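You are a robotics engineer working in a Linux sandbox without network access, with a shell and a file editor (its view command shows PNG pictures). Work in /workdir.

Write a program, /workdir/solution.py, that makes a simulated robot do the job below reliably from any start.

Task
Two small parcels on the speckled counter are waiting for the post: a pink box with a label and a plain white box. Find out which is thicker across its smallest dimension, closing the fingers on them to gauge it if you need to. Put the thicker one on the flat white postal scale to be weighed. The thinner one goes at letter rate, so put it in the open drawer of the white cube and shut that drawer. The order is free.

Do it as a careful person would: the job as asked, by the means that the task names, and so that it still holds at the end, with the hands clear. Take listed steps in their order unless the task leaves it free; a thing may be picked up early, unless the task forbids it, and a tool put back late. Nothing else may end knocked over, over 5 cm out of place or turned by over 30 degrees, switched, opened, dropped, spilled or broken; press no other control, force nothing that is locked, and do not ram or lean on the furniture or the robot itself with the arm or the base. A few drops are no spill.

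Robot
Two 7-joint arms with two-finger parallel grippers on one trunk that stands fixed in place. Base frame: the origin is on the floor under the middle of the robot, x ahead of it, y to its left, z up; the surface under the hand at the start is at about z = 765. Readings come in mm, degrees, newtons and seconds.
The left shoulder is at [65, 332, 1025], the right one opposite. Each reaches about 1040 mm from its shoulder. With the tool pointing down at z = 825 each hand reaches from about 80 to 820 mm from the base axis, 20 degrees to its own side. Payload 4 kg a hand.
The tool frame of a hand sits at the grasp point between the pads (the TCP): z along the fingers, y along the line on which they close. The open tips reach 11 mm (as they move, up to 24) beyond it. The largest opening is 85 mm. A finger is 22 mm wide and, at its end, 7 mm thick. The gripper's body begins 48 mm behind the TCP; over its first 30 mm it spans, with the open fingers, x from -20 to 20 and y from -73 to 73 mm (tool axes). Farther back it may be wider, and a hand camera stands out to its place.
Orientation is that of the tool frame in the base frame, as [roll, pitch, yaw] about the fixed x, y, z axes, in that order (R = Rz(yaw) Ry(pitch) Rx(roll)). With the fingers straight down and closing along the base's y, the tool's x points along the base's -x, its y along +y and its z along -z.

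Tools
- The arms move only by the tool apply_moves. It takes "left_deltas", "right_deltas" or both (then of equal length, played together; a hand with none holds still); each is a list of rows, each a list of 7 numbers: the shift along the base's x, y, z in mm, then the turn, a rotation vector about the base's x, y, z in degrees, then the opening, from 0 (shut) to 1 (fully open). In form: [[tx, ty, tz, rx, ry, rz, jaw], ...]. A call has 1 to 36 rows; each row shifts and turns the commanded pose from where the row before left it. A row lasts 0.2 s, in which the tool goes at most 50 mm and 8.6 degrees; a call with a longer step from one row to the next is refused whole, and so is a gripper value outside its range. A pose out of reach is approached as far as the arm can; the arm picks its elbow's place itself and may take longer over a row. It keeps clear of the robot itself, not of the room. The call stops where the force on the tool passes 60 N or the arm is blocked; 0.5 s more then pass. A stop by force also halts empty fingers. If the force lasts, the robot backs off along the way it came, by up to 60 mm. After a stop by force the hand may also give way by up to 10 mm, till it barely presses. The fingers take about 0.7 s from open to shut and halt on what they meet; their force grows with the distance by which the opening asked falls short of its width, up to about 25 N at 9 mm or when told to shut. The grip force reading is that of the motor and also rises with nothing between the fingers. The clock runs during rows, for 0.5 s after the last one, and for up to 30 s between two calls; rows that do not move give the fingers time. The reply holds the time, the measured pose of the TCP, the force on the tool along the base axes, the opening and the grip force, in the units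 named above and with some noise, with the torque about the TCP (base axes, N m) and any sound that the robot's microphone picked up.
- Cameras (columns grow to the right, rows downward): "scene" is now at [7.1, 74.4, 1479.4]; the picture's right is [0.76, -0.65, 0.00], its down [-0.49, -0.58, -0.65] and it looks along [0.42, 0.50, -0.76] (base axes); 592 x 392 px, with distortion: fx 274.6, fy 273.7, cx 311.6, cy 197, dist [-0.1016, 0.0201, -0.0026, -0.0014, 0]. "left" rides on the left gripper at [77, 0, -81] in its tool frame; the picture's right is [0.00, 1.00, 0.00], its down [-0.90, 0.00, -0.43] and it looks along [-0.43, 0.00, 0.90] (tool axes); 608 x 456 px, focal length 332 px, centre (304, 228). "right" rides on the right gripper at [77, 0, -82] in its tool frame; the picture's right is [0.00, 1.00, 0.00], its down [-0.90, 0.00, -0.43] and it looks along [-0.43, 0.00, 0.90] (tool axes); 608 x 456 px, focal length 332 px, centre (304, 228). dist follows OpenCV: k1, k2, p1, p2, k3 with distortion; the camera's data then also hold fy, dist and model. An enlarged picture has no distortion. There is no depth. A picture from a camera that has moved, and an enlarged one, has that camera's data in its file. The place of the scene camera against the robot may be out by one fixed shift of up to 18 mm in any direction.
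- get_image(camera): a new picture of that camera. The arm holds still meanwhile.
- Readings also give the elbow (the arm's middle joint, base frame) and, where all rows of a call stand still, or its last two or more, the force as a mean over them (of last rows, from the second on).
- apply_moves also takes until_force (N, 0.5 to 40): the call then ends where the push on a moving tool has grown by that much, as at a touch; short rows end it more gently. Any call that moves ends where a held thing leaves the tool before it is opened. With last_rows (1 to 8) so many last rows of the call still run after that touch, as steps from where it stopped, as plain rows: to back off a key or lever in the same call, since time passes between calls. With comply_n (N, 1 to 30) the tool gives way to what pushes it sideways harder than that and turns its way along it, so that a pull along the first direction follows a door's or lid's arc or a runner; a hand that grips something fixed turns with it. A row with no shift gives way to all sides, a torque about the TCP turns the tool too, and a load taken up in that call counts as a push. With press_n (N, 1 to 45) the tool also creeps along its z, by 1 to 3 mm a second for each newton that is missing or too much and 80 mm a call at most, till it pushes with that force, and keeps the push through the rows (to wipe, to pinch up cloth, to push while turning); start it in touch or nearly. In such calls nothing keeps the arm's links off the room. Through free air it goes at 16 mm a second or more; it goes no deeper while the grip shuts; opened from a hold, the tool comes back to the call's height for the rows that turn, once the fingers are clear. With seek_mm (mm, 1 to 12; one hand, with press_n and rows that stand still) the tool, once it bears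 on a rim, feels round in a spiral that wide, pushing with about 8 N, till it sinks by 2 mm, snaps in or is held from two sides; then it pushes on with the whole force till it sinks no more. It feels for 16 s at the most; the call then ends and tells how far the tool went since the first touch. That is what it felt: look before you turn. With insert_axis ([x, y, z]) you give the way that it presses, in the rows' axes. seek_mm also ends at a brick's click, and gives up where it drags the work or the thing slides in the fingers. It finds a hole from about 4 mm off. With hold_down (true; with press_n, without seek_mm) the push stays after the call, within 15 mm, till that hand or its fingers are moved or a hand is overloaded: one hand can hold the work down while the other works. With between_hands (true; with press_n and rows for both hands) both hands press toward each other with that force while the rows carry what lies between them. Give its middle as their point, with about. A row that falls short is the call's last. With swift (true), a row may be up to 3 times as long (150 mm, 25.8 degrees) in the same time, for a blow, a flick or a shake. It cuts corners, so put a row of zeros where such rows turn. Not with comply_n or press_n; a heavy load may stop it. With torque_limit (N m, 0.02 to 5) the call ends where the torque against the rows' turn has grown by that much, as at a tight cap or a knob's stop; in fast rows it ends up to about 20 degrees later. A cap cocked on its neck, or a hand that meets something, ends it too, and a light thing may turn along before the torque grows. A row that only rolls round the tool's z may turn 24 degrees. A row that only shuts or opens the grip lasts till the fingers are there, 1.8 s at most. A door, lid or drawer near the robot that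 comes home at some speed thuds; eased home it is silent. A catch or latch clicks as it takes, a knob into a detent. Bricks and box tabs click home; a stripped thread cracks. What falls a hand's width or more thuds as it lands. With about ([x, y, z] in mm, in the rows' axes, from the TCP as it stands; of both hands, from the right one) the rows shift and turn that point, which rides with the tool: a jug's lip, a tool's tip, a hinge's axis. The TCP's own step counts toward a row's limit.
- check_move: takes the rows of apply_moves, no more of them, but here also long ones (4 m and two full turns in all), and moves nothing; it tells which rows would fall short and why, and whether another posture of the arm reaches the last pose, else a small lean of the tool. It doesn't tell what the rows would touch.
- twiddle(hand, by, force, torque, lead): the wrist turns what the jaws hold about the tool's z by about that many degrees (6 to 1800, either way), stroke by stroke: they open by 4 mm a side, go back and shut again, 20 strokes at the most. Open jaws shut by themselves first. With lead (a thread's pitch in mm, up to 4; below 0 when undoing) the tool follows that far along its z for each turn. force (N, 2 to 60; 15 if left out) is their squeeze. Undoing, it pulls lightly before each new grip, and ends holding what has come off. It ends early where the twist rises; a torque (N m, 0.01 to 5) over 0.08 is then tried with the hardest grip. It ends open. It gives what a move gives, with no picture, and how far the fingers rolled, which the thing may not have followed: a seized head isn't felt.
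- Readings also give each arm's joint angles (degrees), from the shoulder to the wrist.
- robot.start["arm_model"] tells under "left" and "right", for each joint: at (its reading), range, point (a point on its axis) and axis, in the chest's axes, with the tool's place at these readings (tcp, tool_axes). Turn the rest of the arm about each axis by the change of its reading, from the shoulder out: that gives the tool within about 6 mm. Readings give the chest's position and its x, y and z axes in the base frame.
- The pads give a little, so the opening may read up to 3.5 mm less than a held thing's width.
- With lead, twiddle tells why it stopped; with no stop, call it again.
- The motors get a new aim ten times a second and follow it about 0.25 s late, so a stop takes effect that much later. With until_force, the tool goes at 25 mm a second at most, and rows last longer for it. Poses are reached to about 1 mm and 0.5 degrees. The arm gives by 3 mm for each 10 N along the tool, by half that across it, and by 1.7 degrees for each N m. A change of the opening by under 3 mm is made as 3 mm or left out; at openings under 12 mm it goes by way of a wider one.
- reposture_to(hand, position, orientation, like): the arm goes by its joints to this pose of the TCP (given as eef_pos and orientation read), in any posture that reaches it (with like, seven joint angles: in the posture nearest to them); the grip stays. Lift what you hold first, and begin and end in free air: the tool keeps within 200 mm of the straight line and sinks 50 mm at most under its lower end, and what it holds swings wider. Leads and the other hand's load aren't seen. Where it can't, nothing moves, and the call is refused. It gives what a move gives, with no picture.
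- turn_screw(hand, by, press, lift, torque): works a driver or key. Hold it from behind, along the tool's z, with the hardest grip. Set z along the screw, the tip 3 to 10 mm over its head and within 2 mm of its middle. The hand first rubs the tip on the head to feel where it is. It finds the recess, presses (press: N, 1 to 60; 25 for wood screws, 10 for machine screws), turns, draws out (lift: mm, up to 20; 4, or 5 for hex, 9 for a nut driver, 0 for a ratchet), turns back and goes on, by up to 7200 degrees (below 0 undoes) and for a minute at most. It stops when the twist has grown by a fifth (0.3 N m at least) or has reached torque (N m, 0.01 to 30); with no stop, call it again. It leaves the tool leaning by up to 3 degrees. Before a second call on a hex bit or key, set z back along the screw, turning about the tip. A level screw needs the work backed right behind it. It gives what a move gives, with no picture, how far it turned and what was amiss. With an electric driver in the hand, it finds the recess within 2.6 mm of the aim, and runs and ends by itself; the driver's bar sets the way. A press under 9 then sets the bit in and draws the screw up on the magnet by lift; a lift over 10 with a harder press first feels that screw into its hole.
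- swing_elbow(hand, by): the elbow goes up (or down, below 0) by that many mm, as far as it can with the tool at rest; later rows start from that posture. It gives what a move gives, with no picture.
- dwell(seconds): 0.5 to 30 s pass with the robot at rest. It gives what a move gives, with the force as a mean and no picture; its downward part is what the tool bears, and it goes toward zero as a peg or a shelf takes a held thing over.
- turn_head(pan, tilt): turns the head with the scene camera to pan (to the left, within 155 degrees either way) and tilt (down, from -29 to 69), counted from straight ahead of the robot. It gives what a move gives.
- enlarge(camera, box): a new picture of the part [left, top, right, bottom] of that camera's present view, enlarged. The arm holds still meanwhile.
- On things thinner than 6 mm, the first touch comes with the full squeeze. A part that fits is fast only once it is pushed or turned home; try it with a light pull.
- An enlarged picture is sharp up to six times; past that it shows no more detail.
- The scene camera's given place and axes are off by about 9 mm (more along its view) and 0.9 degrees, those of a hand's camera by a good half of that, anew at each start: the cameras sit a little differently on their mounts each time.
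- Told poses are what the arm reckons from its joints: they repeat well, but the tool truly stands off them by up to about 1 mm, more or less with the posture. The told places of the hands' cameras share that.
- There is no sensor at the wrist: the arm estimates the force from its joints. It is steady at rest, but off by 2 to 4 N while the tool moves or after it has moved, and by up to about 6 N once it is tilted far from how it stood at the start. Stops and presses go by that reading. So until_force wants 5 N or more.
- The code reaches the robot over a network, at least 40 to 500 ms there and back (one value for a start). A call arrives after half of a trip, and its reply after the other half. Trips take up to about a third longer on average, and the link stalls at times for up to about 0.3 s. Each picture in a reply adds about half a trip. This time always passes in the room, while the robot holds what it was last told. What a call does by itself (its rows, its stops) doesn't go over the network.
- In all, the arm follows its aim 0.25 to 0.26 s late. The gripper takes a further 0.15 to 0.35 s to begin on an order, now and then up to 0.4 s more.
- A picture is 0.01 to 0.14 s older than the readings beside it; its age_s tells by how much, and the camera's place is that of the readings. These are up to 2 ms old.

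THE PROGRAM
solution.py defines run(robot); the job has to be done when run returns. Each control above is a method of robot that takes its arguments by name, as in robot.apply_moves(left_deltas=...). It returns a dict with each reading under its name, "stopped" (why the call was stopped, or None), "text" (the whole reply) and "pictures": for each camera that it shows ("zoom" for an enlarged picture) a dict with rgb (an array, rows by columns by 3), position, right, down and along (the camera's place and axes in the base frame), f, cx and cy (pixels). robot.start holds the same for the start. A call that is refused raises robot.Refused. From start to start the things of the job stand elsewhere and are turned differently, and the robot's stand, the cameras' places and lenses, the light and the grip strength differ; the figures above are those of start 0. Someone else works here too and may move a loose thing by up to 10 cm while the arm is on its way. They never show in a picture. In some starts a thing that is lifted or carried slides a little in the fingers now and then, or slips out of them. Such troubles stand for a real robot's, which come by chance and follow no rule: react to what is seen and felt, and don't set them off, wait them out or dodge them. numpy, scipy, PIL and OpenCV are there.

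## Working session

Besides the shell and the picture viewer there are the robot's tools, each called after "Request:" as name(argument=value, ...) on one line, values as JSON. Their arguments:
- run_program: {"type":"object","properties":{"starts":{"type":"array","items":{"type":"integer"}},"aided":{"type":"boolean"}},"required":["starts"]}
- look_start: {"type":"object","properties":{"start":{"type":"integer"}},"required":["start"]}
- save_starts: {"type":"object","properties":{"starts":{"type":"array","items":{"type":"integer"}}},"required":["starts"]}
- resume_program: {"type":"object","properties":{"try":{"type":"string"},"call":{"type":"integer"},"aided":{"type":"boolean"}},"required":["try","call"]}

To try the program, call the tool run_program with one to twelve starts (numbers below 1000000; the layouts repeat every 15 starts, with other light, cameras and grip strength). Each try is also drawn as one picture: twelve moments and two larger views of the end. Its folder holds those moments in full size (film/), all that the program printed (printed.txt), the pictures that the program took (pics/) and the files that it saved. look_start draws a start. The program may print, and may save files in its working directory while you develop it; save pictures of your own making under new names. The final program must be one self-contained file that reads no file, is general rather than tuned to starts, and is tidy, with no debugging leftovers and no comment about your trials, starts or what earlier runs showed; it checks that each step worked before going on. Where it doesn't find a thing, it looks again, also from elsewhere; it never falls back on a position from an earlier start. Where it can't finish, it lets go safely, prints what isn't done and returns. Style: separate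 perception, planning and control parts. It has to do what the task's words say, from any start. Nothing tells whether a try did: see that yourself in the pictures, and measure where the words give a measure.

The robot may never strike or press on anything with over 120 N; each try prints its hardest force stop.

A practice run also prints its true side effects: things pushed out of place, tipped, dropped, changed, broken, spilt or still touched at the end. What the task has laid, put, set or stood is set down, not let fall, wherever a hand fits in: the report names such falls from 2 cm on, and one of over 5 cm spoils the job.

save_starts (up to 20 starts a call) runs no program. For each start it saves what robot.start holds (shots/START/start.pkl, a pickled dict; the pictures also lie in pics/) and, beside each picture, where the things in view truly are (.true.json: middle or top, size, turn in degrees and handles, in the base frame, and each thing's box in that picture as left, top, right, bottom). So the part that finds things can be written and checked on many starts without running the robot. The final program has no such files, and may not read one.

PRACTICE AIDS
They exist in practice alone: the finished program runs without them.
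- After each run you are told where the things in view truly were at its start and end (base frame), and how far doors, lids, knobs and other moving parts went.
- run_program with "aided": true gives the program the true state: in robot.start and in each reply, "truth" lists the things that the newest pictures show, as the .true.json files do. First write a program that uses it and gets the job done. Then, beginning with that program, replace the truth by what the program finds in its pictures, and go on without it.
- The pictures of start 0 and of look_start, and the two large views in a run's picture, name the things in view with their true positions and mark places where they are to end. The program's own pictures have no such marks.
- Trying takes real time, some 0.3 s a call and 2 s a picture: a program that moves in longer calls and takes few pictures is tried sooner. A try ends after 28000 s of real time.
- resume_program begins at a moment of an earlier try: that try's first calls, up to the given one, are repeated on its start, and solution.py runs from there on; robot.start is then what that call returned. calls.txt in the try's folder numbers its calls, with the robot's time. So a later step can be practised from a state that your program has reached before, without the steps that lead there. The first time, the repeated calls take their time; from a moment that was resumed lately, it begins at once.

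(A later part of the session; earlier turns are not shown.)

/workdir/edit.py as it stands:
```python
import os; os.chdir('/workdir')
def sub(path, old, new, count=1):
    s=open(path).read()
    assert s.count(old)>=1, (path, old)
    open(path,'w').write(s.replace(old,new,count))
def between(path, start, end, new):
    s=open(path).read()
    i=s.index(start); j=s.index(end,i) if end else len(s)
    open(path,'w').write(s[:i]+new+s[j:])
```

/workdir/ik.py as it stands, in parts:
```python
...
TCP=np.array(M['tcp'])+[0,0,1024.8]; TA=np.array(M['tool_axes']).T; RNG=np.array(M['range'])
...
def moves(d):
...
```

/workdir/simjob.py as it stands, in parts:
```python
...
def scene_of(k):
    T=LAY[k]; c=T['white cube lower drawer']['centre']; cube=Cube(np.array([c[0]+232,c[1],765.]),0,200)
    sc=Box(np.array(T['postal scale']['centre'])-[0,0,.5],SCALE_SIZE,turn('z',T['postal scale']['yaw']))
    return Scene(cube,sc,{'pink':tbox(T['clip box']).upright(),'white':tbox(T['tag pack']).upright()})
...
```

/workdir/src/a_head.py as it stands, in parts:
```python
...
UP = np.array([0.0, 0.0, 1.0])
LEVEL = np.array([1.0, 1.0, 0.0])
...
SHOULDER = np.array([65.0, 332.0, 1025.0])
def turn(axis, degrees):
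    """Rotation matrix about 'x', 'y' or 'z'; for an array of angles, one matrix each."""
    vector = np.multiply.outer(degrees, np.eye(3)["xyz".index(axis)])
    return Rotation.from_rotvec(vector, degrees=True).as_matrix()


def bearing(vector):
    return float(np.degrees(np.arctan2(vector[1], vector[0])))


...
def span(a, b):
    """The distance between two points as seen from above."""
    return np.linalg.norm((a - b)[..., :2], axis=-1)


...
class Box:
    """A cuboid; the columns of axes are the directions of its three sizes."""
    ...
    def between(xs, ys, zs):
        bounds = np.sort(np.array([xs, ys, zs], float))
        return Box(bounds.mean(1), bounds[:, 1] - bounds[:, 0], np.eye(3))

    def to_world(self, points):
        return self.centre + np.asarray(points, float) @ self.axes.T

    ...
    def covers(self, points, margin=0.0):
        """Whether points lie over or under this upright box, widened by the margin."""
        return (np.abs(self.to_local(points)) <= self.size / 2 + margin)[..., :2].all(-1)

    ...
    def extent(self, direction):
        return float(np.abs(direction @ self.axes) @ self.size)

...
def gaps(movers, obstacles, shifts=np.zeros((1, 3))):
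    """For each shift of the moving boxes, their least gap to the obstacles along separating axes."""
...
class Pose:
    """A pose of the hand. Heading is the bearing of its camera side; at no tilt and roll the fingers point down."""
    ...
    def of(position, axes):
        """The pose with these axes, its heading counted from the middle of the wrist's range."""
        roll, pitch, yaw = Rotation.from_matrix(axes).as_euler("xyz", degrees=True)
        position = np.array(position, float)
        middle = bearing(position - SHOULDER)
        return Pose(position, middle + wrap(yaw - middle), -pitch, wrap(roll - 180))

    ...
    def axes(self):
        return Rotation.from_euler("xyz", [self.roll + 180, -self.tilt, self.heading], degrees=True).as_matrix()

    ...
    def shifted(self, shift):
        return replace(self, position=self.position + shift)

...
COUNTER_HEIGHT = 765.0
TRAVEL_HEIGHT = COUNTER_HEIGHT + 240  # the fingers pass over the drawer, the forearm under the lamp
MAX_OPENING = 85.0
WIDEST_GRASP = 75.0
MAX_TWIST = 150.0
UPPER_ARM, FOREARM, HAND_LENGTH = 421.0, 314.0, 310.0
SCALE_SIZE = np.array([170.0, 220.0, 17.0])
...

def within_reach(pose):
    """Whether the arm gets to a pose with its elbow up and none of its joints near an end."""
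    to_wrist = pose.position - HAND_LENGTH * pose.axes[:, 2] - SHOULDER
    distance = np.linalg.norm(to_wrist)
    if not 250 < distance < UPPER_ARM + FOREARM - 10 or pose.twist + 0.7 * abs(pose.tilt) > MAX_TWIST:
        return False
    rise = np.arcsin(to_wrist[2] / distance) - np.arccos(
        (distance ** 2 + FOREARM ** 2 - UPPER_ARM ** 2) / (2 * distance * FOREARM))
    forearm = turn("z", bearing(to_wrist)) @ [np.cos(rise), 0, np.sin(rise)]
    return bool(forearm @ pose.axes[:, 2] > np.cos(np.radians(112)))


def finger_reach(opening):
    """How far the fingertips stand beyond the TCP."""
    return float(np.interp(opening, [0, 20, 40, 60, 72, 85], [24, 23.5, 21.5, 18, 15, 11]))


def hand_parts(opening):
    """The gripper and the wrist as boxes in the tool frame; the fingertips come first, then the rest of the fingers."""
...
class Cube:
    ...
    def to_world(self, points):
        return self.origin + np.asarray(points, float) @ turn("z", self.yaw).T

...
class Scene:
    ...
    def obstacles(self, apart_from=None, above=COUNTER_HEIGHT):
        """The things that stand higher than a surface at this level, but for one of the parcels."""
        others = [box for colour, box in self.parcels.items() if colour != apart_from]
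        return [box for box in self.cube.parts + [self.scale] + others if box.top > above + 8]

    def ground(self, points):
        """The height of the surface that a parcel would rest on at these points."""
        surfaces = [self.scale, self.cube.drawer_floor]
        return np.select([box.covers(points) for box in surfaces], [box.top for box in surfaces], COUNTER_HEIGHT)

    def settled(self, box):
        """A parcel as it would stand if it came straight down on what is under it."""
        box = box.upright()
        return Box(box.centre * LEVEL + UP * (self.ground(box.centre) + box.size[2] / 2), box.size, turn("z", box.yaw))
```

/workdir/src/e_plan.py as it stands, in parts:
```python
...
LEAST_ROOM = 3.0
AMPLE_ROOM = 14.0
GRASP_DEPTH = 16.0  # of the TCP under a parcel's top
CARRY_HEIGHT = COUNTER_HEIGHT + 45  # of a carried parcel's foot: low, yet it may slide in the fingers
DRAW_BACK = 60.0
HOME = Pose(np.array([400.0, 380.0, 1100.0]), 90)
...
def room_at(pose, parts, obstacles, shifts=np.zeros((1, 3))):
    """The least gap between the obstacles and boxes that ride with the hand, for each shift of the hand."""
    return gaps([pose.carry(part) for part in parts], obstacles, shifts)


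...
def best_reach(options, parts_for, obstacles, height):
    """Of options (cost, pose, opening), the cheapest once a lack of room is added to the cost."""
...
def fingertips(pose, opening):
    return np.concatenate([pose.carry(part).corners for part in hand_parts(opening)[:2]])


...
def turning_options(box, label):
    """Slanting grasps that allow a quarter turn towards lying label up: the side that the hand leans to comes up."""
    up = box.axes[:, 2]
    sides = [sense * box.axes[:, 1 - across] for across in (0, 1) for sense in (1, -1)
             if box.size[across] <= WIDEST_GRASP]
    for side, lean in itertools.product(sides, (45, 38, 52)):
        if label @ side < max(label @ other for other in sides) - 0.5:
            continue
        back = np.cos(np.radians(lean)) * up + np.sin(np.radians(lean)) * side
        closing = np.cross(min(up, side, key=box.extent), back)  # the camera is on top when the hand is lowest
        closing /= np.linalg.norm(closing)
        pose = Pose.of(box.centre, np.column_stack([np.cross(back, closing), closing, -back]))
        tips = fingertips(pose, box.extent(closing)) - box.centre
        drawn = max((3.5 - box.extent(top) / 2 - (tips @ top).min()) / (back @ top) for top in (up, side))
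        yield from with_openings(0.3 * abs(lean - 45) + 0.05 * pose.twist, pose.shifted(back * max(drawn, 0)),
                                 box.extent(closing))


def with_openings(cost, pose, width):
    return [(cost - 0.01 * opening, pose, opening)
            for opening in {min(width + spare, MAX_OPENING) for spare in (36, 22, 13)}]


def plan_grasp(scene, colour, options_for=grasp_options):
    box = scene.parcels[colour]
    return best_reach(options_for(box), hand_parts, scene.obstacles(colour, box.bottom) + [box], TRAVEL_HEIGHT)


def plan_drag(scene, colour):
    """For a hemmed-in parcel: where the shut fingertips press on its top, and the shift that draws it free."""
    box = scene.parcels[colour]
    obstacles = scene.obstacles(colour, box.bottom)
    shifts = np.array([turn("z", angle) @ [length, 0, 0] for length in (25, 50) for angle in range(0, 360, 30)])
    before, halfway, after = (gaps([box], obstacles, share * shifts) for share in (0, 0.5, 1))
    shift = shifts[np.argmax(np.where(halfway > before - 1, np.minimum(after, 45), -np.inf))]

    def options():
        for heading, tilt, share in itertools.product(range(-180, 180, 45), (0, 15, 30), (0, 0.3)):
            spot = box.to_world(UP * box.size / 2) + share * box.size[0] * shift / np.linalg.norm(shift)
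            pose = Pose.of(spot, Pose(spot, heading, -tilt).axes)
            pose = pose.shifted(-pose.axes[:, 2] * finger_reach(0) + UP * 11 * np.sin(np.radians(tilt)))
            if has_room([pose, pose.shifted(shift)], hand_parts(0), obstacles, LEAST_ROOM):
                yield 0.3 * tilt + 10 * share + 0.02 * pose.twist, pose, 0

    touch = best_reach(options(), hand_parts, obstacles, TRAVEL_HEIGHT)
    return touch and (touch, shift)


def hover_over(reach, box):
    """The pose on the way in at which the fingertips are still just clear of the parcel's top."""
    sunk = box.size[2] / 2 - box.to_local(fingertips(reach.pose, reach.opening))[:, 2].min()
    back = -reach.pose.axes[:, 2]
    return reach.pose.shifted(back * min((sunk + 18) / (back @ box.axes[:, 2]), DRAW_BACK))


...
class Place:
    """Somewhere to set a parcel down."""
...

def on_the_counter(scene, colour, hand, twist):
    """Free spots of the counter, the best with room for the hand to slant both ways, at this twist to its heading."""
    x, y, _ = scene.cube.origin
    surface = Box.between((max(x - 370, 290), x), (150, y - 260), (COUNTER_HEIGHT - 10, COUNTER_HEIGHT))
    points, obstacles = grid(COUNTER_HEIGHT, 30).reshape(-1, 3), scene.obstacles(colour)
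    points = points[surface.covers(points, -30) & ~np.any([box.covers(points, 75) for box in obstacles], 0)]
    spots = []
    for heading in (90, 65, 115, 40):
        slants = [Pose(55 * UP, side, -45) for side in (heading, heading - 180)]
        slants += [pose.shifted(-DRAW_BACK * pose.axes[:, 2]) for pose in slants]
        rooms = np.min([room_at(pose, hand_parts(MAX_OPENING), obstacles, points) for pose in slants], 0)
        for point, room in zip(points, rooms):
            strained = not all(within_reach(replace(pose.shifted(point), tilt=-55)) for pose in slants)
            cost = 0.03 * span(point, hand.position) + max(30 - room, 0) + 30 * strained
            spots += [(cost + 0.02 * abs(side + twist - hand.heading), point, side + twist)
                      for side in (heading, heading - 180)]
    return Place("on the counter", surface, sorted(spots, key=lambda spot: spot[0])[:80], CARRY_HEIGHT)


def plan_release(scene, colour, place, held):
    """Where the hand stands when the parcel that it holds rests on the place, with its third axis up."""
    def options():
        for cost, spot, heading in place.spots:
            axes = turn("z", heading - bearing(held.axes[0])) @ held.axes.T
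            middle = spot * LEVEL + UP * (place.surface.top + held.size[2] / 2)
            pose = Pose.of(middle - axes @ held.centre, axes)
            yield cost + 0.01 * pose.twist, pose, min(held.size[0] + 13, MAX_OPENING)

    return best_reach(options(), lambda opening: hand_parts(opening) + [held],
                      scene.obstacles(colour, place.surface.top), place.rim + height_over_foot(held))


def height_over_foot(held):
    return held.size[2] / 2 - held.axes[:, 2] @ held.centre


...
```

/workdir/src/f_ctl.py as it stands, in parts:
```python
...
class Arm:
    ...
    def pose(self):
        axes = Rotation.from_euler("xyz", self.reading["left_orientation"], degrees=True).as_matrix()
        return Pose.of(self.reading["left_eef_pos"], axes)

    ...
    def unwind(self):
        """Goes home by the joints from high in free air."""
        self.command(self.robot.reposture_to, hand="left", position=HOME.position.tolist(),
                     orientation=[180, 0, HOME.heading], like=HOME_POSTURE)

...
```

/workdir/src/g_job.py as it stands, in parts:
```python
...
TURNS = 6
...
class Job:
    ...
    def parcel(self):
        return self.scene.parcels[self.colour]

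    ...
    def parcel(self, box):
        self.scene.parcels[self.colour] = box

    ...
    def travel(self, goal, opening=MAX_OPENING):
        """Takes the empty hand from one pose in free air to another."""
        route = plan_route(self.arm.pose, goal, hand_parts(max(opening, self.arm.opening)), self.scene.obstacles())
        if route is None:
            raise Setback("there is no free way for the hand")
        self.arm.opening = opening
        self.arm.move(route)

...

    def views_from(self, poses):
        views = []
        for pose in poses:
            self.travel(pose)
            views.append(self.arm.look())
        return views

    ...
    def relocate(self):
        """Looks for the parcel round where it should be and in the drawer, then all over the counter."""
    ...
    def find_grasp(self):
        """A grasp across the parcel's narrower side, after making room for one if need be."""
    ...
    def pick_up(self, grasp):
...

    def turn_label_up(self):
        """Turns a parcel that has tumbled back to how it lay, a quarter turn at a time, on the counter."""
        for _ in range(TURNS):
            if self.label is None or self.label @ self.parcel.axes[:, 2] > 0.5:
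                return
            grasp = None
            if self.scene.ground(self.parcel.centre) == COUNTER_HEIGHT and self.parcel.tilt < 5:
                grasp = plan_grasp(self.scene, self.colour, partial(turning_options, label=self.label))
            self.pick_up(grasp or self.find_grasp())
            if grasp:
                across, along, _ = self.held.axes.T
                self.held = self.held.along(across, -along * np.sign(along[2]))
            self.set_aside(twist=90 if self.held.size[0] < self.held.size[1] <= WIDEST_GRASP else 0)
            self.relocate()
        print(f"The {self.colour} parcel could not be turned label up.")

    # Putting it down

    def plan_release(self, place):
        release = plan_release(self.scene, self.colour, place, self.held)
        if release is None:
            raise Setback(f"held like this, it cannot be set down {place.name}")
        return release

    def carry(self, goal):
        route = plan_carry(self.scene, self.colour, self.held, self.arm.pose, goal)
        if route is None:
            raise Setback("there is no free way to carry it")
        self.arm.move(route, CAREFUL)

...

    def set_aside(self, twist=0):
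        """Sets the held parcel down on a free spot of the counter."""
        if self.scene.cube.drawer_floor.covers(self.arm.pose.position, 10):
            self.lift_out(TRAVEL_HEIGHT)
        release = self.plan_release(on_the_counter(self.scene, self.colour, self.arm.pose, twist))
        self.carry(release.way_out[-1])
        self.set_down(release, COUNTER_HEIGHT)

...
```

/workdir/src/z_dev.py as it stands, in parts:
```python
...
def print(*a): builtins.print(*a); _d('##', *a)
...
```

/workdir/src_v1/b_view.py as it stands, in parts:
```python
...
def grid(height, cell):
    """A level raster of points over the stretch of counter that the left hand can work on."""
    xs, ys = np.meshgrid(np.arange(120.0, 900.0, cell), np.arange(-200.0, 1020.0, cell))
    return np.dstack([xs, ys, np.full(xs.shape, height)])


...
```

```bash
cd /workdir && export OMP_NUM_THREADS=1 OPENBLAS_NUM_THREADS=1; python3 simjob.py out 13 v | awk '{k=$0; sub(/^[a-z_]+ /,"",k); if(k!=p) print; p=k}' | head -50
```

```text
let_go [ 400.  380. 1100.] [90. -0. -0.] [ -8.   4.   0.  92.  -0.  84. -81.]
travel [ 383.  597. 1005.] [80. -0. -0.] [-31.  17.  11.  94.  -4.  69. -37.]
travel [ 407.  597. 1005.] [ 0.  0. -0.] [-41.  20.  -4.  90.   1.  70.  36.]
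travel [ 383.  568. 1005.] [-80.  -0.  -0.] [-52.  16. -20.  96.   6.  68. 111.]
travel [ 377.  597. 1005.] [68.  0. -0.] [-35.  17.   7.  94.  -2.  69. -25.]
approach [377. 597. 818.] [68.  0.  0.] [-36.  33.   6. 111.  -5.  37. -23.]
feel_along [377. 597. 787.] [68.  0.  0.] [-37.  36.   5. 112.  -6.  32. -22.]
pick_up [377. 597. 832.] [68.  0.  0.] [-36.  31.   6. 110.  -5.  39. -23.]
carry [360. 460. 832.] [115.  -0.  -0.] [ -9.  24.  19. 127. -15.  32. -76.]
set_down [360. 460. 805.] [115.   0.   0.] [-11.  28.  17. 128. -18.  26. -73.]
_touch [360. 460. 787.] [115.   0.   0.] [-13.  30.  15. 129. -19.  23. -72.]
rise [ 360.  460. 1005.] [115.   0.   0.] [ -1.   5.  25. 109.  -2.  66. -88.]
travel [ 365.  490. 1005.] [80. -0. -0.] [ -7.   8.  23. 107.  -3.  66. -48.]
travel [ 390.  460. 1005.] [ 0.  0. -0.] [-11.   9.  13. 105.  -2.  66.  24.]
travel [ 365.  430. 1005.] [-80.  -0.   0.] [-14.   5.   5. 110.  -0.  66.  99.]
travel [ 337.  509. 1005.] [-65.  45.   0.] [-51.  24.  18. 104. -37.  91. 147.]
approach [341. 501. 823.] [-65.  45.  -0.] [-53.  44.  15. 114. -46.  68. 167.]
feel_along [355. 471. 789.] [-65.  45.  -0.] [-51.  48.  12. 117. -52.  61. 171.]
pick_up [336. 512. 834.] [-65.  45.  -0.] [-54.  43.  15. 112. -44.  70. 166.]
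carry [353. 411. 867.] [-65. -45.  -0.] [ 50.  46.  51. 116.   6.  55.  58.]
set_down [340. 438. 834.] [-65. -45.  -0.] [ 47.  49.  49. 120.   5.  46.  58.]
_touch [340. 438. 822.] [-65. -45.  -0.] [ 46.  51.  48. 120.   5.  45.  58.]
rise [ 358.  399. 1005.] [-65. -45.  -0.] [ 58.  31.  59. 106.  15.  77.  60.]
travel [ 341.  478. 1005.] [80. -0.  0.] [ 40.  35. 107. 112. -34.  82.  -4.]
travel [ 365.  448. 1005.] [-0.  0.  0.] [ 48.  17.  87. 110. -18.  70.  46.]
travel [ 341.  419. 1005.] [-80.  -0.   0.] [ 55.  -1.  73. 115.   1.  65.  98.]
travel [ 312.  498. 1005.] [115. -45.   0.] [-16.  44.  83. 109. -46. 117.  -0.]
approach [312. 498. 864.] [115. -45.   0.] [-23.  59.  72. 117. -57. 106.  13.]
feel_along [330. 459. 822.] [115. -45.   0.] [-19.  63.  68. 123. -64. 102.  15.]
pick_up [311. 500. 867.] [115. -45.   0.] [-23.  59.  72. 116. -57. 106.  13.]
carry [353. 411. 834.] [115.  45.  -0.] [ 62.  99. 107. 117. -52.  85. -56.]
set_down [340. 438. 802.] [115.  45.  -0.] [ 60. 102. 103. 121. -57.  81. -53.]
_touch [340. 438. 789.] [115.  45.  -0.] [ 60. 103. 102. 121. -59.  81. -54.]
rise [ 358.  399. 1005.] [115.  45.  -0.] [ 60.  81. 122. 106. -32.  91. -52.]
travel [ 341.  478. 1005.] [80. -0.  0.] [ 41.  34. 106. 112. -33.  81.  -6.]
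travel [ 365.  448. 1005.] [-0.  0.  0.] [ 47.  16.  86. 110. -17.  69.  44.]
travel [ 341.  419. 1005.] [-80.  -0.   0.] [ 53.  -1.  72. 115.   1.  65.  98.]
travel [ 335.  448. 1005.] [-65.  -0.   0.] [ 49.   1.  76. 114.  -1.  65.  92.]
approach [335. 448. 818.] [-65.   0.  -0.] [ 14.  30.  50. 133. -42.  35. 134.]
feel_along [335. 448. 787.] [-65.  -0.  -0.] [  8.  34.  43. 134. -51.  29. 141.]
pick_up [335. 448. 832.] [-65.  -0.  -0.] [ 16.  28.  53. 132. -39.  37. 131.]
carry [379. 528. 832.] [90. -0. -0.] [ 17.  56.  84. 119. -61.  70.   5.]
bring [379. 528. 991.] [90.  0.  0.] [ 25.  44. 100. 105. -43.  86.  -7.]
bring [379. 793. 990.] [90. -0. -0.] [-24.  53.  79.  66. -52.  96.  -2.]
set_down [379. 817. 826.] [90. -0. -0.] [-26.  66.  72.  75. -61.  80.   5.]
_touch [379. 817. 808.] [90. -0. -0.] [-26.  67.  71.  76. -62.  79.   5.]
rise [ 379.  793. 1005.] [90.  0.  0.] [-25.  52.  79.  64. -51.  98.  -3.]
(True, '13 xy=[-268. -275.] face=0 yaw=158 up=-1', 4, 0, array([112.,  23.,  52.,  11., 111.,   0.,   4.]), 524, [], 9)
```

```bash
cd /workdir && export OMP_NUM_THREADS=1 OPENBLAS_NUM_THREADS=1 MALLOC_TRIM_THRESHOLD_=1000000000 MALLOC_MMAP_THRESHOLD_=1000000000; cat > t16.py <<'EOF'
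from simjob import *
S=scene_of(2); cube=S.cube
def f(a):
    size,yaw,x,y=a
    b=S.settled(Box(cube.to_world([x,y,0]),np.array(size),turn('z',yaw))); S.parcels['pink']=b
    if gaps([b],S.obstacles('pink',b.bottom))[0]<0: return ' '
    g=plan_grasp(S,'pink'); return '.' if g is None else '#' if abs(g.pose.tilt)<5 else '+'
xs=range(-330,-200,15); ys=range(60,-125,-20); yaws=range(0,180,22)[:8]
with mp.Pool() as p:
  for size in ([60,89.5,24],[24,89.5,60]):
    R=np.array(p.map(f,[(size,w,x,y) for y in ys for w in yaws for x in xs])).reshape(len(ys),len(yaws),len(xs))
    print('     ',*[f'{w:<9}' for w in yaws],sep=' | ')
    for y,r in zip(ys,R): print(f'{y:5}',*[''.join(c) for c in r],sep=' | ')
EOF
time python3 t16.py
```

```text
      | 0         | 22        | 44        | 66        | 88        | 110       | 132       | 154      
   60 | ...+##... |  ........ |   ....... |   ..#.... |  ##.##... |   ...+++. |   ...++++ |   ...++..
   40 | ...+##... |  ..##.... |   .##.... |   #..##.. |  ##+##+#+ |   #+++++. |   .+.++++ |   ..#++..
   20 | ...###... |  ..##.... |   .###... |   #..##.. |  ##+##+#+ |   #+.#++. |   #+.++++ |   ..#+++.
    0 | ...###... |  ..###... |   .###... |   #+..+++ |  ##+##+#+ |   #+.#++. |   .+.++++ |   .#.++..
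  -20 | ...#+#... |  ..###... |   ####+.. |   #+..+++ |  ##+##+#+ |   #+.#++. |   .+.++.. |   ...++..
  -40 | ...###... |  ..###... |   .###++. |   #+.++++ |  ##+##+#+ |   #+##+.. |   .+++... |   .......
  -60 | ...###... |  ...##+.. |   ..##+++ |   ...++++ |  .#.##+#+ |   ..#.... |   ....... |   .......
  -80 | ...+++... |  ...#++.. |   ...##++ |   ....... |  ........ |   ....... |   ....... |   .......
 -100 |           |           |           |           |  ........ |           |           |          
 -120 |           |           |           |           |           |           |           |          
      | 0         | 22        | 44        | 66        | 88        | 110       | 132       | 154      
   60 | ...+##... | ..+...... |  ........ |  ........ |  .#++#+++ |   ..+++++ |  ...++++. | ....+++..
   40 | ...+##... | ..+##.... |  ..#..... |  ........ |  ..++++++ |   #++#.++ |  ..+++++. | ....+++..
   20 | ...###... | ..+##.... |  ..##.... |  ........ |  ..++++++ |   #+++.++ |  .#++++++ | ...#+++..
    0 | ...###... | ..+###... |  ..###... |  ..++..+. |  ..++++++ |   .+++.++ |  ##++++++ | ..##++...
  -20 | ...#+#... | ..+###... |  .####... |  .#+++.++ |  ..++++++ |   .+++.++ |  ##+++++. | ..##++...
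  -40 | ...###... | ...###... |  ..###+.. |  .#+++#++ |  ..++++++ |   .+++++. |  ##+++... | ..##+....
  -60 | ...###... | ...###+.. |  ...##++. |  .##+#+++ |  ##+#++++ |   .+..... |  ##+..... | ..##.....
  -80 | ...+++... | ....##+.. |  ....#++. |  .....+.+ |  ........ |   ....... |  #....... | ..#......
 -100 |           |           |           |  ........ |  ........ |   ....... |           |          
 -120 |           |           |           |           |  ........ |           |           |          
real	3m56.948s
user	7m39.832s
sys	0m2.866s
```

```bash
cd /workdir && python3 - <<'EOF'
from edit import *
between('src/a_head.py','def within_reach(pose):','def finger_reach','''def within_reach(pose):
    """Whether the arm gets to a pose with its elbow up and none of its joints near an end."""
    to_wrist = pose.position - HAND_LENGTH * pose.axes[:, 2] - SHOULDER
    distance = np.linalg.norm(to_wrist)
    if not 250 < distance < UPPER_ARM + FOREARM - 10 or pose.twist + 0.7 * abs(pose.tilt) > MAX_TWIST:
        return False
    dip = np.arccos(to_wrist[2] / distance) + np.arccos(
        (distance ** 2 + FOREARM ** 2 - UPPER_ARM ** 2) / (2 * distance * FOREARM))
    forearm = pose.axes.T @ turn("z", bearing(to_wrist)) @ [np.sin(dip), 0, np.cos(dip)]  # in the tool frame
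    return forearm[2] > np.cos(np.radians(MAX_BEND)) and abs(bearing(forearm)) < MAX_TWIST + 10


''')
sub('src/a_head.py','MAX_TWIST = 150.0\n','MAX_TWIST, MAX_BEND = 150.0, 112.0  # of the wrist\n')
sub('src/e_plan.py','''        drawn = max((3.5 - box.extent(top) / 2 - (tips @ top).min()) / (back @ top) for top in (up, side))
        yield from with_openings(0.3 * abs(lean - 45) + 0.05 * pose.twist, pose.shifted(back * max(drawn, 0)),
                                 box.extent(closing))
''','''        drawn = max(0, box.extent(back) / 2 - DEEPEST_GRASP,
                    *((3.5 - box.extent(top) / 2 - (tips @ top).min()) / (back @ top) for top in (up, side)))
        yield from with_openings(0.3 * abs(lean - 45) + 0.05 * pose.twist, pose.shifted(back * drawn),
                                 box.extent(closing))
''')
sub('src/e_plan.py','''GRASP_DEPTH = 16.0  # of the TCP under a parcel's top
''','''GRASP_DEPTH, DEEPEST_GRASP = 16.0, 36.0  # of the TCP under a parcel's top
''')
between('src/e_plan.py','def plan_drag(scene, colour):','def hover_over','''def drag_options(box, shift, obstacles):
    """Poses of the shut hand, upright or leaning, with its fingertips on a parcel's top and room to go by a shift."""
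    ahead = shift / np.linalg.norm(shift)
    to_edge = 1 / np.max(np.abs(ahead @ box.axes) / (box.size / 2))
    leans = [(0, 0)] + list(itertools.product((12, 24), range(0, 360, 45)))
    for heading, (lean, side), share in itertools.product(range(-180, 180, 45), leans, (0, 0.6)):
        spot = box.to_world(UP * box.size / 2) + share * to_edge * ahead
        pose = Pose.of(spot, turn("z", side) @ turn("y", lean) @ turn("z", -side) @ Pose(spot, heading).axes)
        pose = pose.shifted(-pose.axes[:, 2] * finger_reach(0))
        pose = pose.shifted(UP * (spot[2] - fingertips(pose, 0)[:, 2].min()))
        if room_at(pose, hand_parts(0), obstacles, np.outer((0, 0.5, 1), shift)).min() >= LEAST_ROOM:
            yield 0.3 * lean + 5 * share + 0.02 * pose.twist, pose, 0


def plan_drag(scene, colour):
    """For a hemmed-in parcel: where the fingertips press on it, and the shift that draws it to where it can be taken."""
    box = scene.parcels[colour]
    obstacles = scene.obstacles(colour, box.bottom)
    shifts = np.array([turn("z", angle) @ [length, 0, 0] for length in (20, 40, 65, 90) for angle in range(0, 360, 30)])
    passing = np.min([gaps([box], obstacles, share * shifts) for share in (0.25, 0.5, 0.75, 1)], 0)
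    shifts = shifts[passing > min(gaps([box], obstacles)[0] - 1, LEAST_ROOM)]
    column = Box(box.centre + UP * 150, box.size + UP * 300, turn("z", box.yaw))
    freedom = np.minimum(gaps([column], obstacles, shifts), 50) - 0.1 * np.linalg.norm(shifts, axis=1)
    for shift in shifts[np.argsort(-freedom)][:12]:
        drawn = scene.settled(replace(box, centre=box.centre + shift))
        if plan_grasp(replace(scene, parcels=scene.parcels | {colour: drawn}), colour):
            touch = best_reach(drag_options(box, shift, obstacles), hand_parts, obstacles, TRAVEL_HEIGHT)
            if touch:
                return touch, shift
    return None


''')
sub('src/g_job.py','''    def views_from(self, poses):''','''    def go_home(self):
        """Takes the empty hand home and puts the arm's posture right, which slanting poses let wander."""
        self.travel(HOME)
        self.arm.unwind()

    def views_from(self, poses):''')
sub('src/g_job.py','''                grasp = plan_grasp(self.scene, self.colour, partial(turning_options, label=self.label))
''','''                grasp = plan_grasp(self.scene, self.colour, partial(turning_options, label=self.label))
                self.go_home()
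''')
EOF
export OMP_NUM_THREADS=1 OPENBLAS_NUM_THREADS=1 MALLOC_TRIM_THRESHOLD_=1000000000 MALLOC_MMAP_THRESHOLD_=1000000000
python3 - <<'EOF'
from ik import *
# check the wrist model against the log
for n,w,p,q in moves('runs/011_start9'):
    if abs(p.tilt)>20 or n<16:
        to=p.position-310*p.axes[:,2]-SHOULDER; d=np.linalg.norm(to)
        dip=np.arccos(to[2]/d)+np.arccos((d*d+314**2-421**2)/(2*d*314))
        f=p.axes.T@turn('z',bearing(to))@[np.sin(dip),0,np.cos(dip)]
        print(n,p.angles,q,round(np.degrees(np.arccos(f[2]))),round(bearing(f)))
EOF
time python3 simjob.py out 40 | cut -c1-260
```

```text
1 [90. -0.  0.] [ -2.   4.   7.  92.   0.  84. -81.] 83 82
2 [90. -0.  0.] [ -2.   4.   7.  92.   0.  84. -81.] 83 82
3 [90. -0.  0.] [ -9.   3.  13.  93.  -1.  83. -68.] 84 69
5 [90. -0.  0.] [  15.    0.  -14.   97.    0.   83. -119.] 83 120
7 [-0. -0.  0.] [ 14.  45. -20.  31.  15. 105. -25.] 104 20
9 [-0. 12.  0.] [-21.  32. -22.  57.  11.  81.   2.] 80 -10
11 [-90.  -0.   0.] [ 15.  42. -39.  41.  26. 102.  49.] 99 -61
13 [-90.  -0.   0.] [-28.  23. -44.  75.  16.  89.  76.] 87 -90
15 [-90. -15.   0.] [-53. -10. -35. 109.   9.  75. 107.] 77 -96
64 [-65.  45.   0.] [-55.  31.  -6.  90. -38.  83. 127.] 84 -130
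65 [-65.  45.   0.] [-54.  48.  -7. 100. -41.  61. 144.] 63 -148
67 [-65.  44.   0.] [-52.  51.  -9. 102. -44.  54. 146.] 58 -151
68 [-65.  44.   0.] [-52.  51.  -9. 102. -44.  54. 146.] 58 -151
69 [-65.  44.   0.] [-52.  51.  -9. 102. -44.  54. 146.] 58 -151
70 [-65.  44.   0.] [-52.  51.  -9. 102. -44.  54. 146.] 58 -151
71 [-65.  44.   0.] [-52.  51.  -9. 102. -44.  54. 146.] 58 -151
72 [-65.  44.   0.] [-55.  47.  -7.  99. -40.  63. 143.] 65 -146
74 [-65. -47.   0.] [32. 54. 34. 82. 13. 75. 55.] 83 -35
75 [-65. -46.  -1.] [30. 56. 34. 87. 13. 68. 54.] 76 -34
77 [-65. -46.   0.] [29. 57. 33. 88. 13. 66. 53.] 74 -32
78 [-65. -46.   0.] [29. 57. 33. 88. 13. 66. 53.] 74 -32
79 [-65. -47.  -1.] [32. 44. 35. 73. 17. 92. 62.] 100 -45
86 [116. -45.   0.] [-18.  37.  51.  94. -58. 102. -35.] 82 51
87 [116. -45.   0.] [-21.  50.  47. 102. -65.  92. -19.] 66 36
89 [116. -45.   0.] [-17.  54.  44. 106. -71.  86. -18.] 59 31
90 [116. -45.   0.] [-17.  54.  44. 106. -71.  86. -18.] 59 31
91 [116. -45.   0.] [-17.  54.  44. 106. -71.  86. -18.] 59 31
92 [116. -45.   0.] [-17.  54.  44. 106. -71.  86. -18.] 59 31
93 [116. -45.   0.] [-17.  54.  44. 106. -71.  86. -18.] 59 31
94 [116. -45.   0.] [-20.  50.  47. 102. -65.  92. -20.] 67 36
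96 [115.  46.  -6.] [ 53.  77.  81.  93. -32.  69. -88.] 72 153
97 [115.  45.  -6.] [ 51.  79.  78.  97. -34.  62. -86.] 66 155
99 [115.  45.  -5.] [ 50.  80.  77.  96. -35.  61. -87.] 65 155
100 [115.  45.  -5.] [ 50.  80.  77.  96. -35.  61. -87.] 65 155
101 [115.  45.  -5.] [ 54.  63.  90.  83. -19.  83. -84.] 92 138
128 [ 0. 55.  0.] [-85.  34.  24.  97. -65.  86. 134.] 77 -128
129 [ 0. 55.  0.] [-87.  46.  21. 101. -70.  79. 148.] 67 -143
130 [ 1. 54.  0.] [-70.  46.  15. 100. -82.  65. 139.] 55 -137
131 [ 1. 54.  0.] [-67.  46.  14.  99. -84.  62. 137.] 53 -136
132 [ 0. 55.  0.] [-66.  47.  13.  98. -84.  62. 136.] 54 -136
133 [-0. 55.  0.] [-75.  34.  19.  98. -71.  75. 128.] 67 -124
False 3 xy=[-327. -234.] face=0 yaw=85 up=-1 7 0 [117.  76. 157.  12. 166.  33.  52.] 151 ['The pink parcel could not be turned label up.'] 1
True 4 xy=[-255. -241.] face=1 yaw=-176 up=-0 3 0 [118.  62. 104.  14. 110.   1.  21.] 233 [] 0
True 8 xy=[-218. -239.] face=0 yaw=-5 up=-1 4 0 [112.  58.  47.  19. 115.   0.   4.] 272 [] 0
False 9 xy=[-240. -171.] face=1 yaw=103 up=-0 2 1 [120.  56. 122.  17. 118.   0.  20.] 280 ['ack with the pink parcel: the arm fell short.', 'nk parcel: there is no free way for the hand.'] 11
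False 12 xy=[-291. -260.] face=0 yaw=-19 up=-1 7 0 [125.  80. 155.  14. 160.  33.  64.] 127 ['The pink parcel could not be turned label up.'] 1
False 13 xy=[-268. -275.] face=0 yaw=158 up=-1 7 0 [123.  71. 123.  16. 138.  31.  64.] 183 ['The pink parcel could not be turned label up.'] 1
True 14 xy=[-250. -219.] face=1 yaw=130 up=0 4 0 [ 74.  53.  53.  11. 111.   0.   1.] 302 [] 0
True 15 xy=[-260. -271.] face=0 yaw=-66 up=-1 4 0 [100.  67.  49.  24. 126.   2.   8.] 211 [] 0
False 17 xy=[-310. -240.] face=1 yaw=58 up=-0 1 0 [127.  55. 138.  15. 145.   0.  27.] 282 ['ack with the pink parcel: the arm fell short.', 'nk parcel: there is no free way for the hand.'] 11
True 18 xy=[-204. -217.] face=0 yaw=-102 up=-1 4 1 [112.  58.  47.  22. 115.   0.   4.] 272 [] 0
True 22 xy=[-255. -283.] face=1 yaw=-59 up=0 4 0 [126.  56.  86.  14. 110.   0.   3.] 284 [] 0
True 26 xy=[-226. -219.] face=0 yaw=84 up=-1 4 1 [120.  62.  49.  24. 110.   2.   9.] 239 [] 0
False 28 xy=[-333. -247.] face=1 yaw=-41 up=0 7 0 [115.  75. 139.  12. 151.  31.  52.] 160 ['The pink parcel could not be turned label up.'] 1
True 31 xy=[-245. -285.] face=1 yaw=24 up=0 3 0 [ 80.  58.  98.  24. 119.   2.  25.] 258 [] 0
False 36 xy=[-244. -224.] face=0 yaw=143 up=-1 7 0 [126.  84. 124.  11. 161.  33.  70.] 107 ['The pink parcel could not be turned label up.'] 1
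True 38 xy=[-209. -285.] face=0 yaw=90 up=-1 4 0 [112.  58.  47.  19. 115.   0.   4.] 272 [] 0
ok 33 of 40 drags [35  5] grasps [ 0 13  1  9 12  0  0  5] worst [67. 53. 47.  4. 91.  0.  1.] elbow drop [222.  276.4 302. ] t 11
real	1m52.973s
user	3m38.846s
sys	0m2.730s
```

```bash
cd /workdir && python3 - <<'EOF'
from edit import *
sub('src/a_head.py','150.0, 112.0','150.0, 104.0')
sub('src/a_head.py','MAX_TWIST + 10','MAX_TWIST + 5')
sub('src/a_head.py','''    def settled(self, box):''','''    def supposing(self, colour, box):
        """The scene as it would be with a parcel set down there."""
        return replace(self, parcels=self.parcels | {colour: self.settled(box)})

    def settled(self, box):''')
sub('src/e_plan.py','''        drawn = scene.settled(replace(box, centre=box.centre + shift))
        if plan_grasp(replace(scene, parcels=scene.parcels | {colour: drawn}), colour):
''','''        if plan_grasp(scene.supposing(colour, replace(box, centre=box.centre + shift)), colour):
''')
sub('src/e_plan.py','''def drag_options(''','''def plan_turn(scene, colour, label):
    """A grasp for turning a parcel that lies on the counter."""
    box = scene.parcels[colour]
    if scene.ground(box.centre) != COUNTER_HEIGHT or box.tilt > 5:
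        return None
    return plan_grasp(scene, colour, partial(turning_options, label=label))


def drag_options(''')
between('src/e_plan.py','def on_the_counter(','def plan_release(','''def on_the_counter(scene, colour, hand):
    """Free spots of the counter; the best are in the open and near to how the hand stands."""
    x, y, _ = scene.cube.origin
    surface = Box.between((max(x - 370, 290), x), (100, y - 260), (COUNTER_HEIGHT - 10, COUNTER_HEIGHT))
    points = grid(COUNTER_HEIGHT, 40).reshape(-1, 3)
    points = points[surface.covers(points, -30)]
    rooms = gaps([Box.between((-1, 1), (-1, 1), (0, 200))], scene.obstacles(colour), points)
    spots = [(0.03 * span(point, hand.position) + 0.2 * max(120 - room, 0) + 0.03 * abs(heading - hand.heading),
              point, heading) for point, room in zip(points, rooms) if room > 75 for heading in range(-120, 180, 20)]
    return Place("on the counter", surface, sorted(spots, key=lambda spot: spot[0]), CARRY_HEIGHT)


''')
between('src/e_plan.py','def plan_release(','def height_over_foot','''def plan_release(scene, colour, place, held, label=None):
    """Where the hand stands when the parcel that it holds rests on the place, with its third axis up.

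    Given where its label faces in the tool frame, the parcel is set down so that it can be turned further if need be.
    """
    def suits(pose):
        return (label is None or label @ held.axes[:, 2] > 0.5
                or plan_turn(scene.supposing(colour, pose.carry(held)), colour, pose.axes @ label))

    def options():
        for cost, spot, heading in place.spots:
            axes = turn("z", heading - bearing(held.axes[0])) @ held.axes.T
            middle = spot * LEVEL + UP * (place.surface.top + held.size[2] / 2)
            pose = Pose.of(middle - axes @ held.centre, axes)
            if within_reach(pose) and suits(pose):
                yield cost + 0.01 * pose.twist, pose, min(held.size[0] + 13, MAX_OPENING)

    return best_reach(itertools.islice(options(), 40), lambda opening: hand_parts(opening) + [held],
                      scene.obstacles(colour, place.surface.top), place.rim + height_over_foot(held))


''')
between('src/g_job.py','    def turn_label_up(self):','    # Putting it down','''    def turn_label_up(self):
        """Turns a parcel that has tumbled back to how it lay, a quarter turn at a time, on the open counter."""
        for _ in range(TURNS):
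            if self.label is None or self.label @ self.parcel.axes[:, 2] > 0.5:
                return
            self.go_home()
            grasp = plan_turn(self.scene, self.colour, self.label)
            self.pick_up(grasp or self.find_grasp())
            if grasp:
                across, along, _ = self.held.axes.T
                self.held = self.held.along(across, -along * np.sign(along[2]))
            self.set_aside(self.arm.pose.axes.T @ self.label)
            self.relocate()
        print(f"The {self.colour} parcel could not be turned label up.")

''')
sub('src/g_job.py','''    def plan_release(self, place):
        release = plan_release(self.scene, self.colour, place, self.held)''','''    def plan_release(self, place, label=None):
        release = plan_release(self.scene, self.colour, place, self.held, label)''')
sub('src/g_job.py','def set_aside(self, twist=0):','def set_aside(self, label=None):')
sub('src/g_job.py','self.arm.pose, twist))','self.arm.pose), label)')
EOF
export OMP_NUM_THREADS=1 OPENBLAS_NUM_THREADS=1 MALLOC_TRIM_THRESHOLD_=1000000000 MALLOC_MMAP_THRESHOLD_=1000000000
time python3 simjob.py out 40 | cut -c1-260; time python3 simjob.py in 40 | cut -c1-260
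```

```text
True 5 xy=[-332. -240.] face=1 yaw=-69 up=-0 4 0 [104.  56.  94.  10. 117.   1.  23.] 276 [] 0
True 8 xy=[-218. -239.] face=0 yaw=-5 up=-1 4 0 [112.  54.  46.  19. 115.   0.   7.] 294 [] 0
True 10 xy=[-268. -272.] face=2 yaw=75 up=0 3 0 [ 97.  63.  73.   2. 105.  25.  53.] 232 [] 0
True 13 xy=[-268. -275.] face=0 yaw=158 up=-1 4 0 [112.  54.  46.  25. 115.   0.   7.] 294 [] 0
True 14 xy=[-250. -219.] face=1 yaw=130 up=0 4 0 [123.  58. 108.  21. 120.   0.  25.] 263 [] 0
True 19 xy=[-210. -233.] face=1 yaw=-166 up=-0 3 0 [115.  57. 113.  15. 106.   0.  26.] 269 [] 0
ok 40 of 40 drags [35  5] grasps [ 0 12  0  6 21  1] worst [59. 54. 46.  2. 89.  0.  7.] elbow drop [239.5 276.  294. ] t 20
True 4 xy=[-222.  -41.] face=1 yaw=63 up=-0 6 0 [105.  56.  96.  13. 110.   1.  26.] 275 ['e this, it cannot be set down on the counter.'] 1
True 5 xy=[-268.  -81.] face=1 yaw=-69 up=-0 4 1 [104.  56.  94.  11. 117.   1.  23.] 276 [] 0
True 8 xy=[-294.   -3.] face=0 yaw=-5 up=-1 4 1 [112.  54.  46.  19. 115.   0.   7.] 294 [] 0
True 10 xy=[-227. -102.] face=2 yaw=75 up=0 3 1 [ 97.  63.  73.   2. 105.  25.  53.] 232 [] 0
False 13 xy=[-230.  -84.] face=1 yaw=-52 up=-0 0 11 [117.  79. 159.  41. 165.  26.  93.] 137 [' into its place and could not be laid afresh.', 'nk parcel: there is no free way for the hand.'] 12
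True 14 xy=[-244.    8.] face=1 yaw=130 up=0 4 0 [108.  57. 108.  19.  76.   2.  21.] 266 [] 0
True 15 xy=[-276.   26.] face=1 yaw=124 up=0 4 0 [112.  57. 111.  24. 107.   1.  31.] 268 [] 0
True 18 xy=[-286.  -40.] face=1 yaw=47 up=0 4 0 [117.  49.  47.  23. 107.   0.   7.] 330 [] 0
True 33 xy=[-309.  -45.] face=1 yaw=-164 up=0 4 1 [ 95.  58. 111.  23. 132.   1.  29.] 258 [] 0
False 35 xy=[-213.   22.] face=0 yaw=165 up=1 0 1 [109.  92. 154.  26. 143.  33.  85.] 74 [' into its place and could not be laid afresh.', 'nk parcel: there is no free way for the hand.'] 12
False 36 xy=[-219.  -62.] face=0 yaw=143 up=-1 0 11 [125.  93. 160.  45. 167.  33.  93.] 69 [' into its place and could not be laid afresh.', 'nk parcel: there is no free way for the hand.'] 12
ok 37 of 40 drags [16 22  0  0  0  0  0  0  0  0  0  2] grasps [ 3 11  0  2 22  1  1] worst [57. 49. 46.  2. 76.  0.  7.] elbow drop [220.  275.1 330. ] t 32
real	3m25.147s
user	6m40.920s
sys	0m2.764s

real	3m36.145s
user	7m2.166s
sys	0m0.475s
```

```bash
cd /workdir && export OMP_NUM_THREADS=1 OPENBLAS_NUM_THREADS=1 MALLOC_TRIM_THRESHOLD_=1000000000 MALLOC_MMAP_THRESHOLD_=1000000000; dd(){ awk '{k=$0; sub(/^[a-z_]+ /,"",k); if(k!=p) print; p=k}'; }; python3 simjob.py in 8 v | dd | grep -v "^travel.* -\?0\. *-\?0\.\]" | head -50; python3 simjob.py in 35 v | dd | head -16;  python3 simjob.py in 36 v | dd | head -8
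```

```text
let_go [ 400.  380. 1100.] [90. -0. -0.] [ -8.   4.   0.  92.  -0.  84. -81.]
travel [ 299.  762. 1005.] [90. 12. -0.] [-43.  20.  19.  91.  -1.  59. -29.]
travel [ 299.  817. 1005.] [90.  8.  0.] [-51.  29.  19.  77.  -6.  68. -22.]
approach [301. 869. 852.] [90.  0.  0.] [-57.  48.  19.  70. -16.  64. -14.]
_touch [301. 869. 836.] [90.  0.  0.] [-57.  50.  18.  71. -16.  62. -13.]
drag_free [311. 887. 836.] [90.  0.  0.] [-57.  52.  18.  66. -16.  65. -14.]
rise [ 311.  862. 1005.] [90.  0.  0.] [-56.  41.  20.  55. -13.  86. -17.]
travel [ 299.  762. 1005.] [90. 12. -0.] [-40.  21.  24.  91.  -3.  59. -27.]
travel [ 299.  817. 1005.] [90.  8.  0.] [-48.  29.  23.  77.  -8.  68. -20.]
approach [311. 887. 843.] [85.  0.  0.] [-57.  52.  18.  65. -16.  65. -10.]
feel_along [311. 887. 808.] [85.  0.  0.] [-57.  54.  18.  67. -16.  61.  -9.]
pick_up [311. 887. 833.] [85.  0.  0.] [-57.  52.  18.  66. -16.  64. -10.]
feel_along [299. 851. 991.] [85.  0.  0.] [-56.  39.  20.  62. -13.  81. -12.]
feel_along [ 299.  850. 1005.] [85.  0.  0.] [-56.  39.  20.  60. -13.  84. -12.]
carry [360. 560. 832.] [120.   0.   0.] [-22.  28.  21. 117. -17.  37. -66.]
set_down [360. 560. 805.] [120.   0.   0.] [-24.  32.  19. 119. -19.  32. -64.]
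_touch [360. 560. 787.] [120.   0.   0.] [-25.  34.  17. 119. -20.  29. -63.]
rise [ 360.  560. 1005.] [120.   0.   0.] [-16.  12.  26. 101.  -6.  68. -76.]
travel [ 337.  600. 1005.] [-60.  38.   0.] [-44.  30.  36.  92. -40.  97. 149.]
approach [342. 591. 822.] [-60.  38.  -0.] [-46.  47.  31. 104. -50.  76. 166.]
feel_along [355. 568. 789.] [-60.  38.  -0.] [-45.  50.  29. 107. -54.  71. 168.]
pick_up [337. 599. 834.] [-60.  38.  -0.] [-47.  46.  32. 102. -48.  78. 165.]
carry [366. 522. 864.] [-40. -52.   0.] [ 33.  68.  70.  98. -14.  71.  77.]
set_down [340. 543. 831.] [-40. -52.   0.] [ 31.  71.  68. 103. -16.  64.  78.]
_touch [340. 543. 819.] [-40. -52.   0.] [ 31.  72.  67. 103. -17.  63.  77.]
rise [ 377.  512. 1005.] [-40. -52.   0.] [36. 56. 79. 90. -4. 86. 81.]
travel [ 289.  586. 1005.] [140. -45.   0.] [-60.  23.  29. 107. -43.  89. -34.]
approach [289. 586. 864.] [140. -45.   0.] [-63.  39.  26. 116. -52.  74. -16.]
feel_along [322. 559. 822.] [140. -45.   0.] [-60.  43.  22. 120. -60.  67. -11.]
pick_up [287. 587. 867.] [140. -45.   0.] [-63.  39.  26. 115. -52.  75. -16.]
carry [442. 525. 834.] [140.  45.   0.] [  22.   63.   53.   85.   -7.   73. -116.]
set_down [419. 544. 802.] [140.  45.  -0.] [  20.   65.   52.   90.   -8.   66. -115.]
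_touch [419. 544. 789.] [140.  45.  -0.] [  20.   66.   51.   90.   -9.   65. -115.]
rise [ 451.  517. 1005.] [140.  45.  -0.] [  23.   50.   58.   74.    1.   93. -110.]
approach [410. 552. 818.] [-40.  -0.   0.] [-24.  33.  12. 111. -10.  37.  82.]
feel_along [410. 552. 787.] [-40.  -0.  -0.] [-25.  36.  10. 112. -12.  32.  84.]
pick_up [410. 552. 832.] [-40.  -0.   0.] [-24.  31.  12. 110. -10.  39.  82.]
carry [329. 528. 832.] [90.  0. -0.] [ -0.  30.  49. 126. -37.  39. -14.]
bring [329. 528. 990.] [90.  0.  0.] [ 19.  12.  67. 111. -12.  65. -38.]
bring [329. 793. 990.] [90. -0. -0.] [-32.  40.  54.  72. -32.  83.  -6.]
set_down [329. 817. 826.] [90. -0.  0.] [-36.  53.  48.  81. -41.  64.   1.]
_touch [329. 817. 808.] [90. -0.  0.] [-37.  54.  47.  82. -42.  62.   2.]
rise [ 329.  793. 1005.] [90.  0.  0.] [-33.  40.  55.  70. -31.  85.  -7.]
(True, '8 xy=[-294.   -3.] face=0 yaw=-5 up=-1', 4, 1, array([112.,  54.,  46.,  19., 115.,   0.,   7.]), 294, [], 10)
let_go [ 400.  380. 1100.] [90. -0. -0.] [ -8.   4.   0.  92.  -0.  84. -81.]
travel [ 299.  662. 1005.] [90. 12. -0.] [-32.  10.  20. 105.   5.  56. -42.]
travel [ 299.  717. 1005.] [90.  8.  0.] [-40.  18.  21.  95.  -2.  62. -30.]
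travel [ 299.  782. 1005.] [90.  0.  0.] [-50.  30.  20.  75. -10.  77. -20.]
travel [ 333.  770. 1005.] [ 93.  17. -17.] [-50.  16.  16. 101. -18.  42. -14.]
approach [369. 781. 857.] [ 93.  17. -17.] [-54.  32.   7. 109. -30.  19.  -4.]
_touch [374. 786. 841.] [ 93.  17. -17.] [-55.  34.   5. 108. -31.  17.  -3.]
drag_free [318. 754. 841.] [ 93.  17. -17.] [-66.  30.  -3. 118. -32.  11.   4.]
rise [ 336.  736. 1005.] [ 93.  17. -17.] [-49.  12.  13. 106. -15.  40. -19.]
(False, '35 xy=[-213.   22.] face=0 yaw=165 up=1', 0, 1, array([109.,  92., 154.,  26., 143.,  33.,  85.]), 74, ['nk parcel: there is no free way for the hand.', 'nk parcel: there is no free way for the hand.', 'nk parcel: there is no free way for the hand.', 'nk parcel: there is no free way for the hand.', 'nk parcel: there is no free way for the hand.', 'nk parcel: there is no free way for the hand.', 'nk parcel: there is no free way for the hand.', 'nk parcel: there is no free way for the hand.', 'nk parcel: there is no free way for the hand.', 'nk parcel: there is no free way for the hand.', 'nk parcel: there is no free way for the hand.', ' into its place and could not be laid afresh.'], 3)
let_go [ 400.  380. 1100.] [90. -0. -0.] [ -8.   4.   0.  92.  -0.  84. -81.]
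travel [ 349.  662. 1005.] [90. 12. -0.] [-31.  14.  15.  99.   6.  58. -47.]
travel [ 349.  717. 1005.] [90.  8.  0.] [-39.  21.  15.  89.  -1.  64. -36.]
travel [ 349.  782. 1005.] [90.  0.  0.] [-50.  33.  14.  69.  -8.  79. -27.]
travel [ 400.  380. 1100.] [90. -0. -0.] [-10.   4.  -1.  92.   0.  84. -82.]
let_go [ 400.  380. 1100.] [90.  0.  0.] [ -8.   4.   0.  92.  -0.  84. -81.]
travel [ 349.  662. 1005.] [90. 12. -0.] [-31.  14.  15.  99.   6.  58. -47.]
travel [ 349.  717. 1005.] [90.  8.  0.] [-39.  21.  15.  89.  -1.  64. -36.]
```

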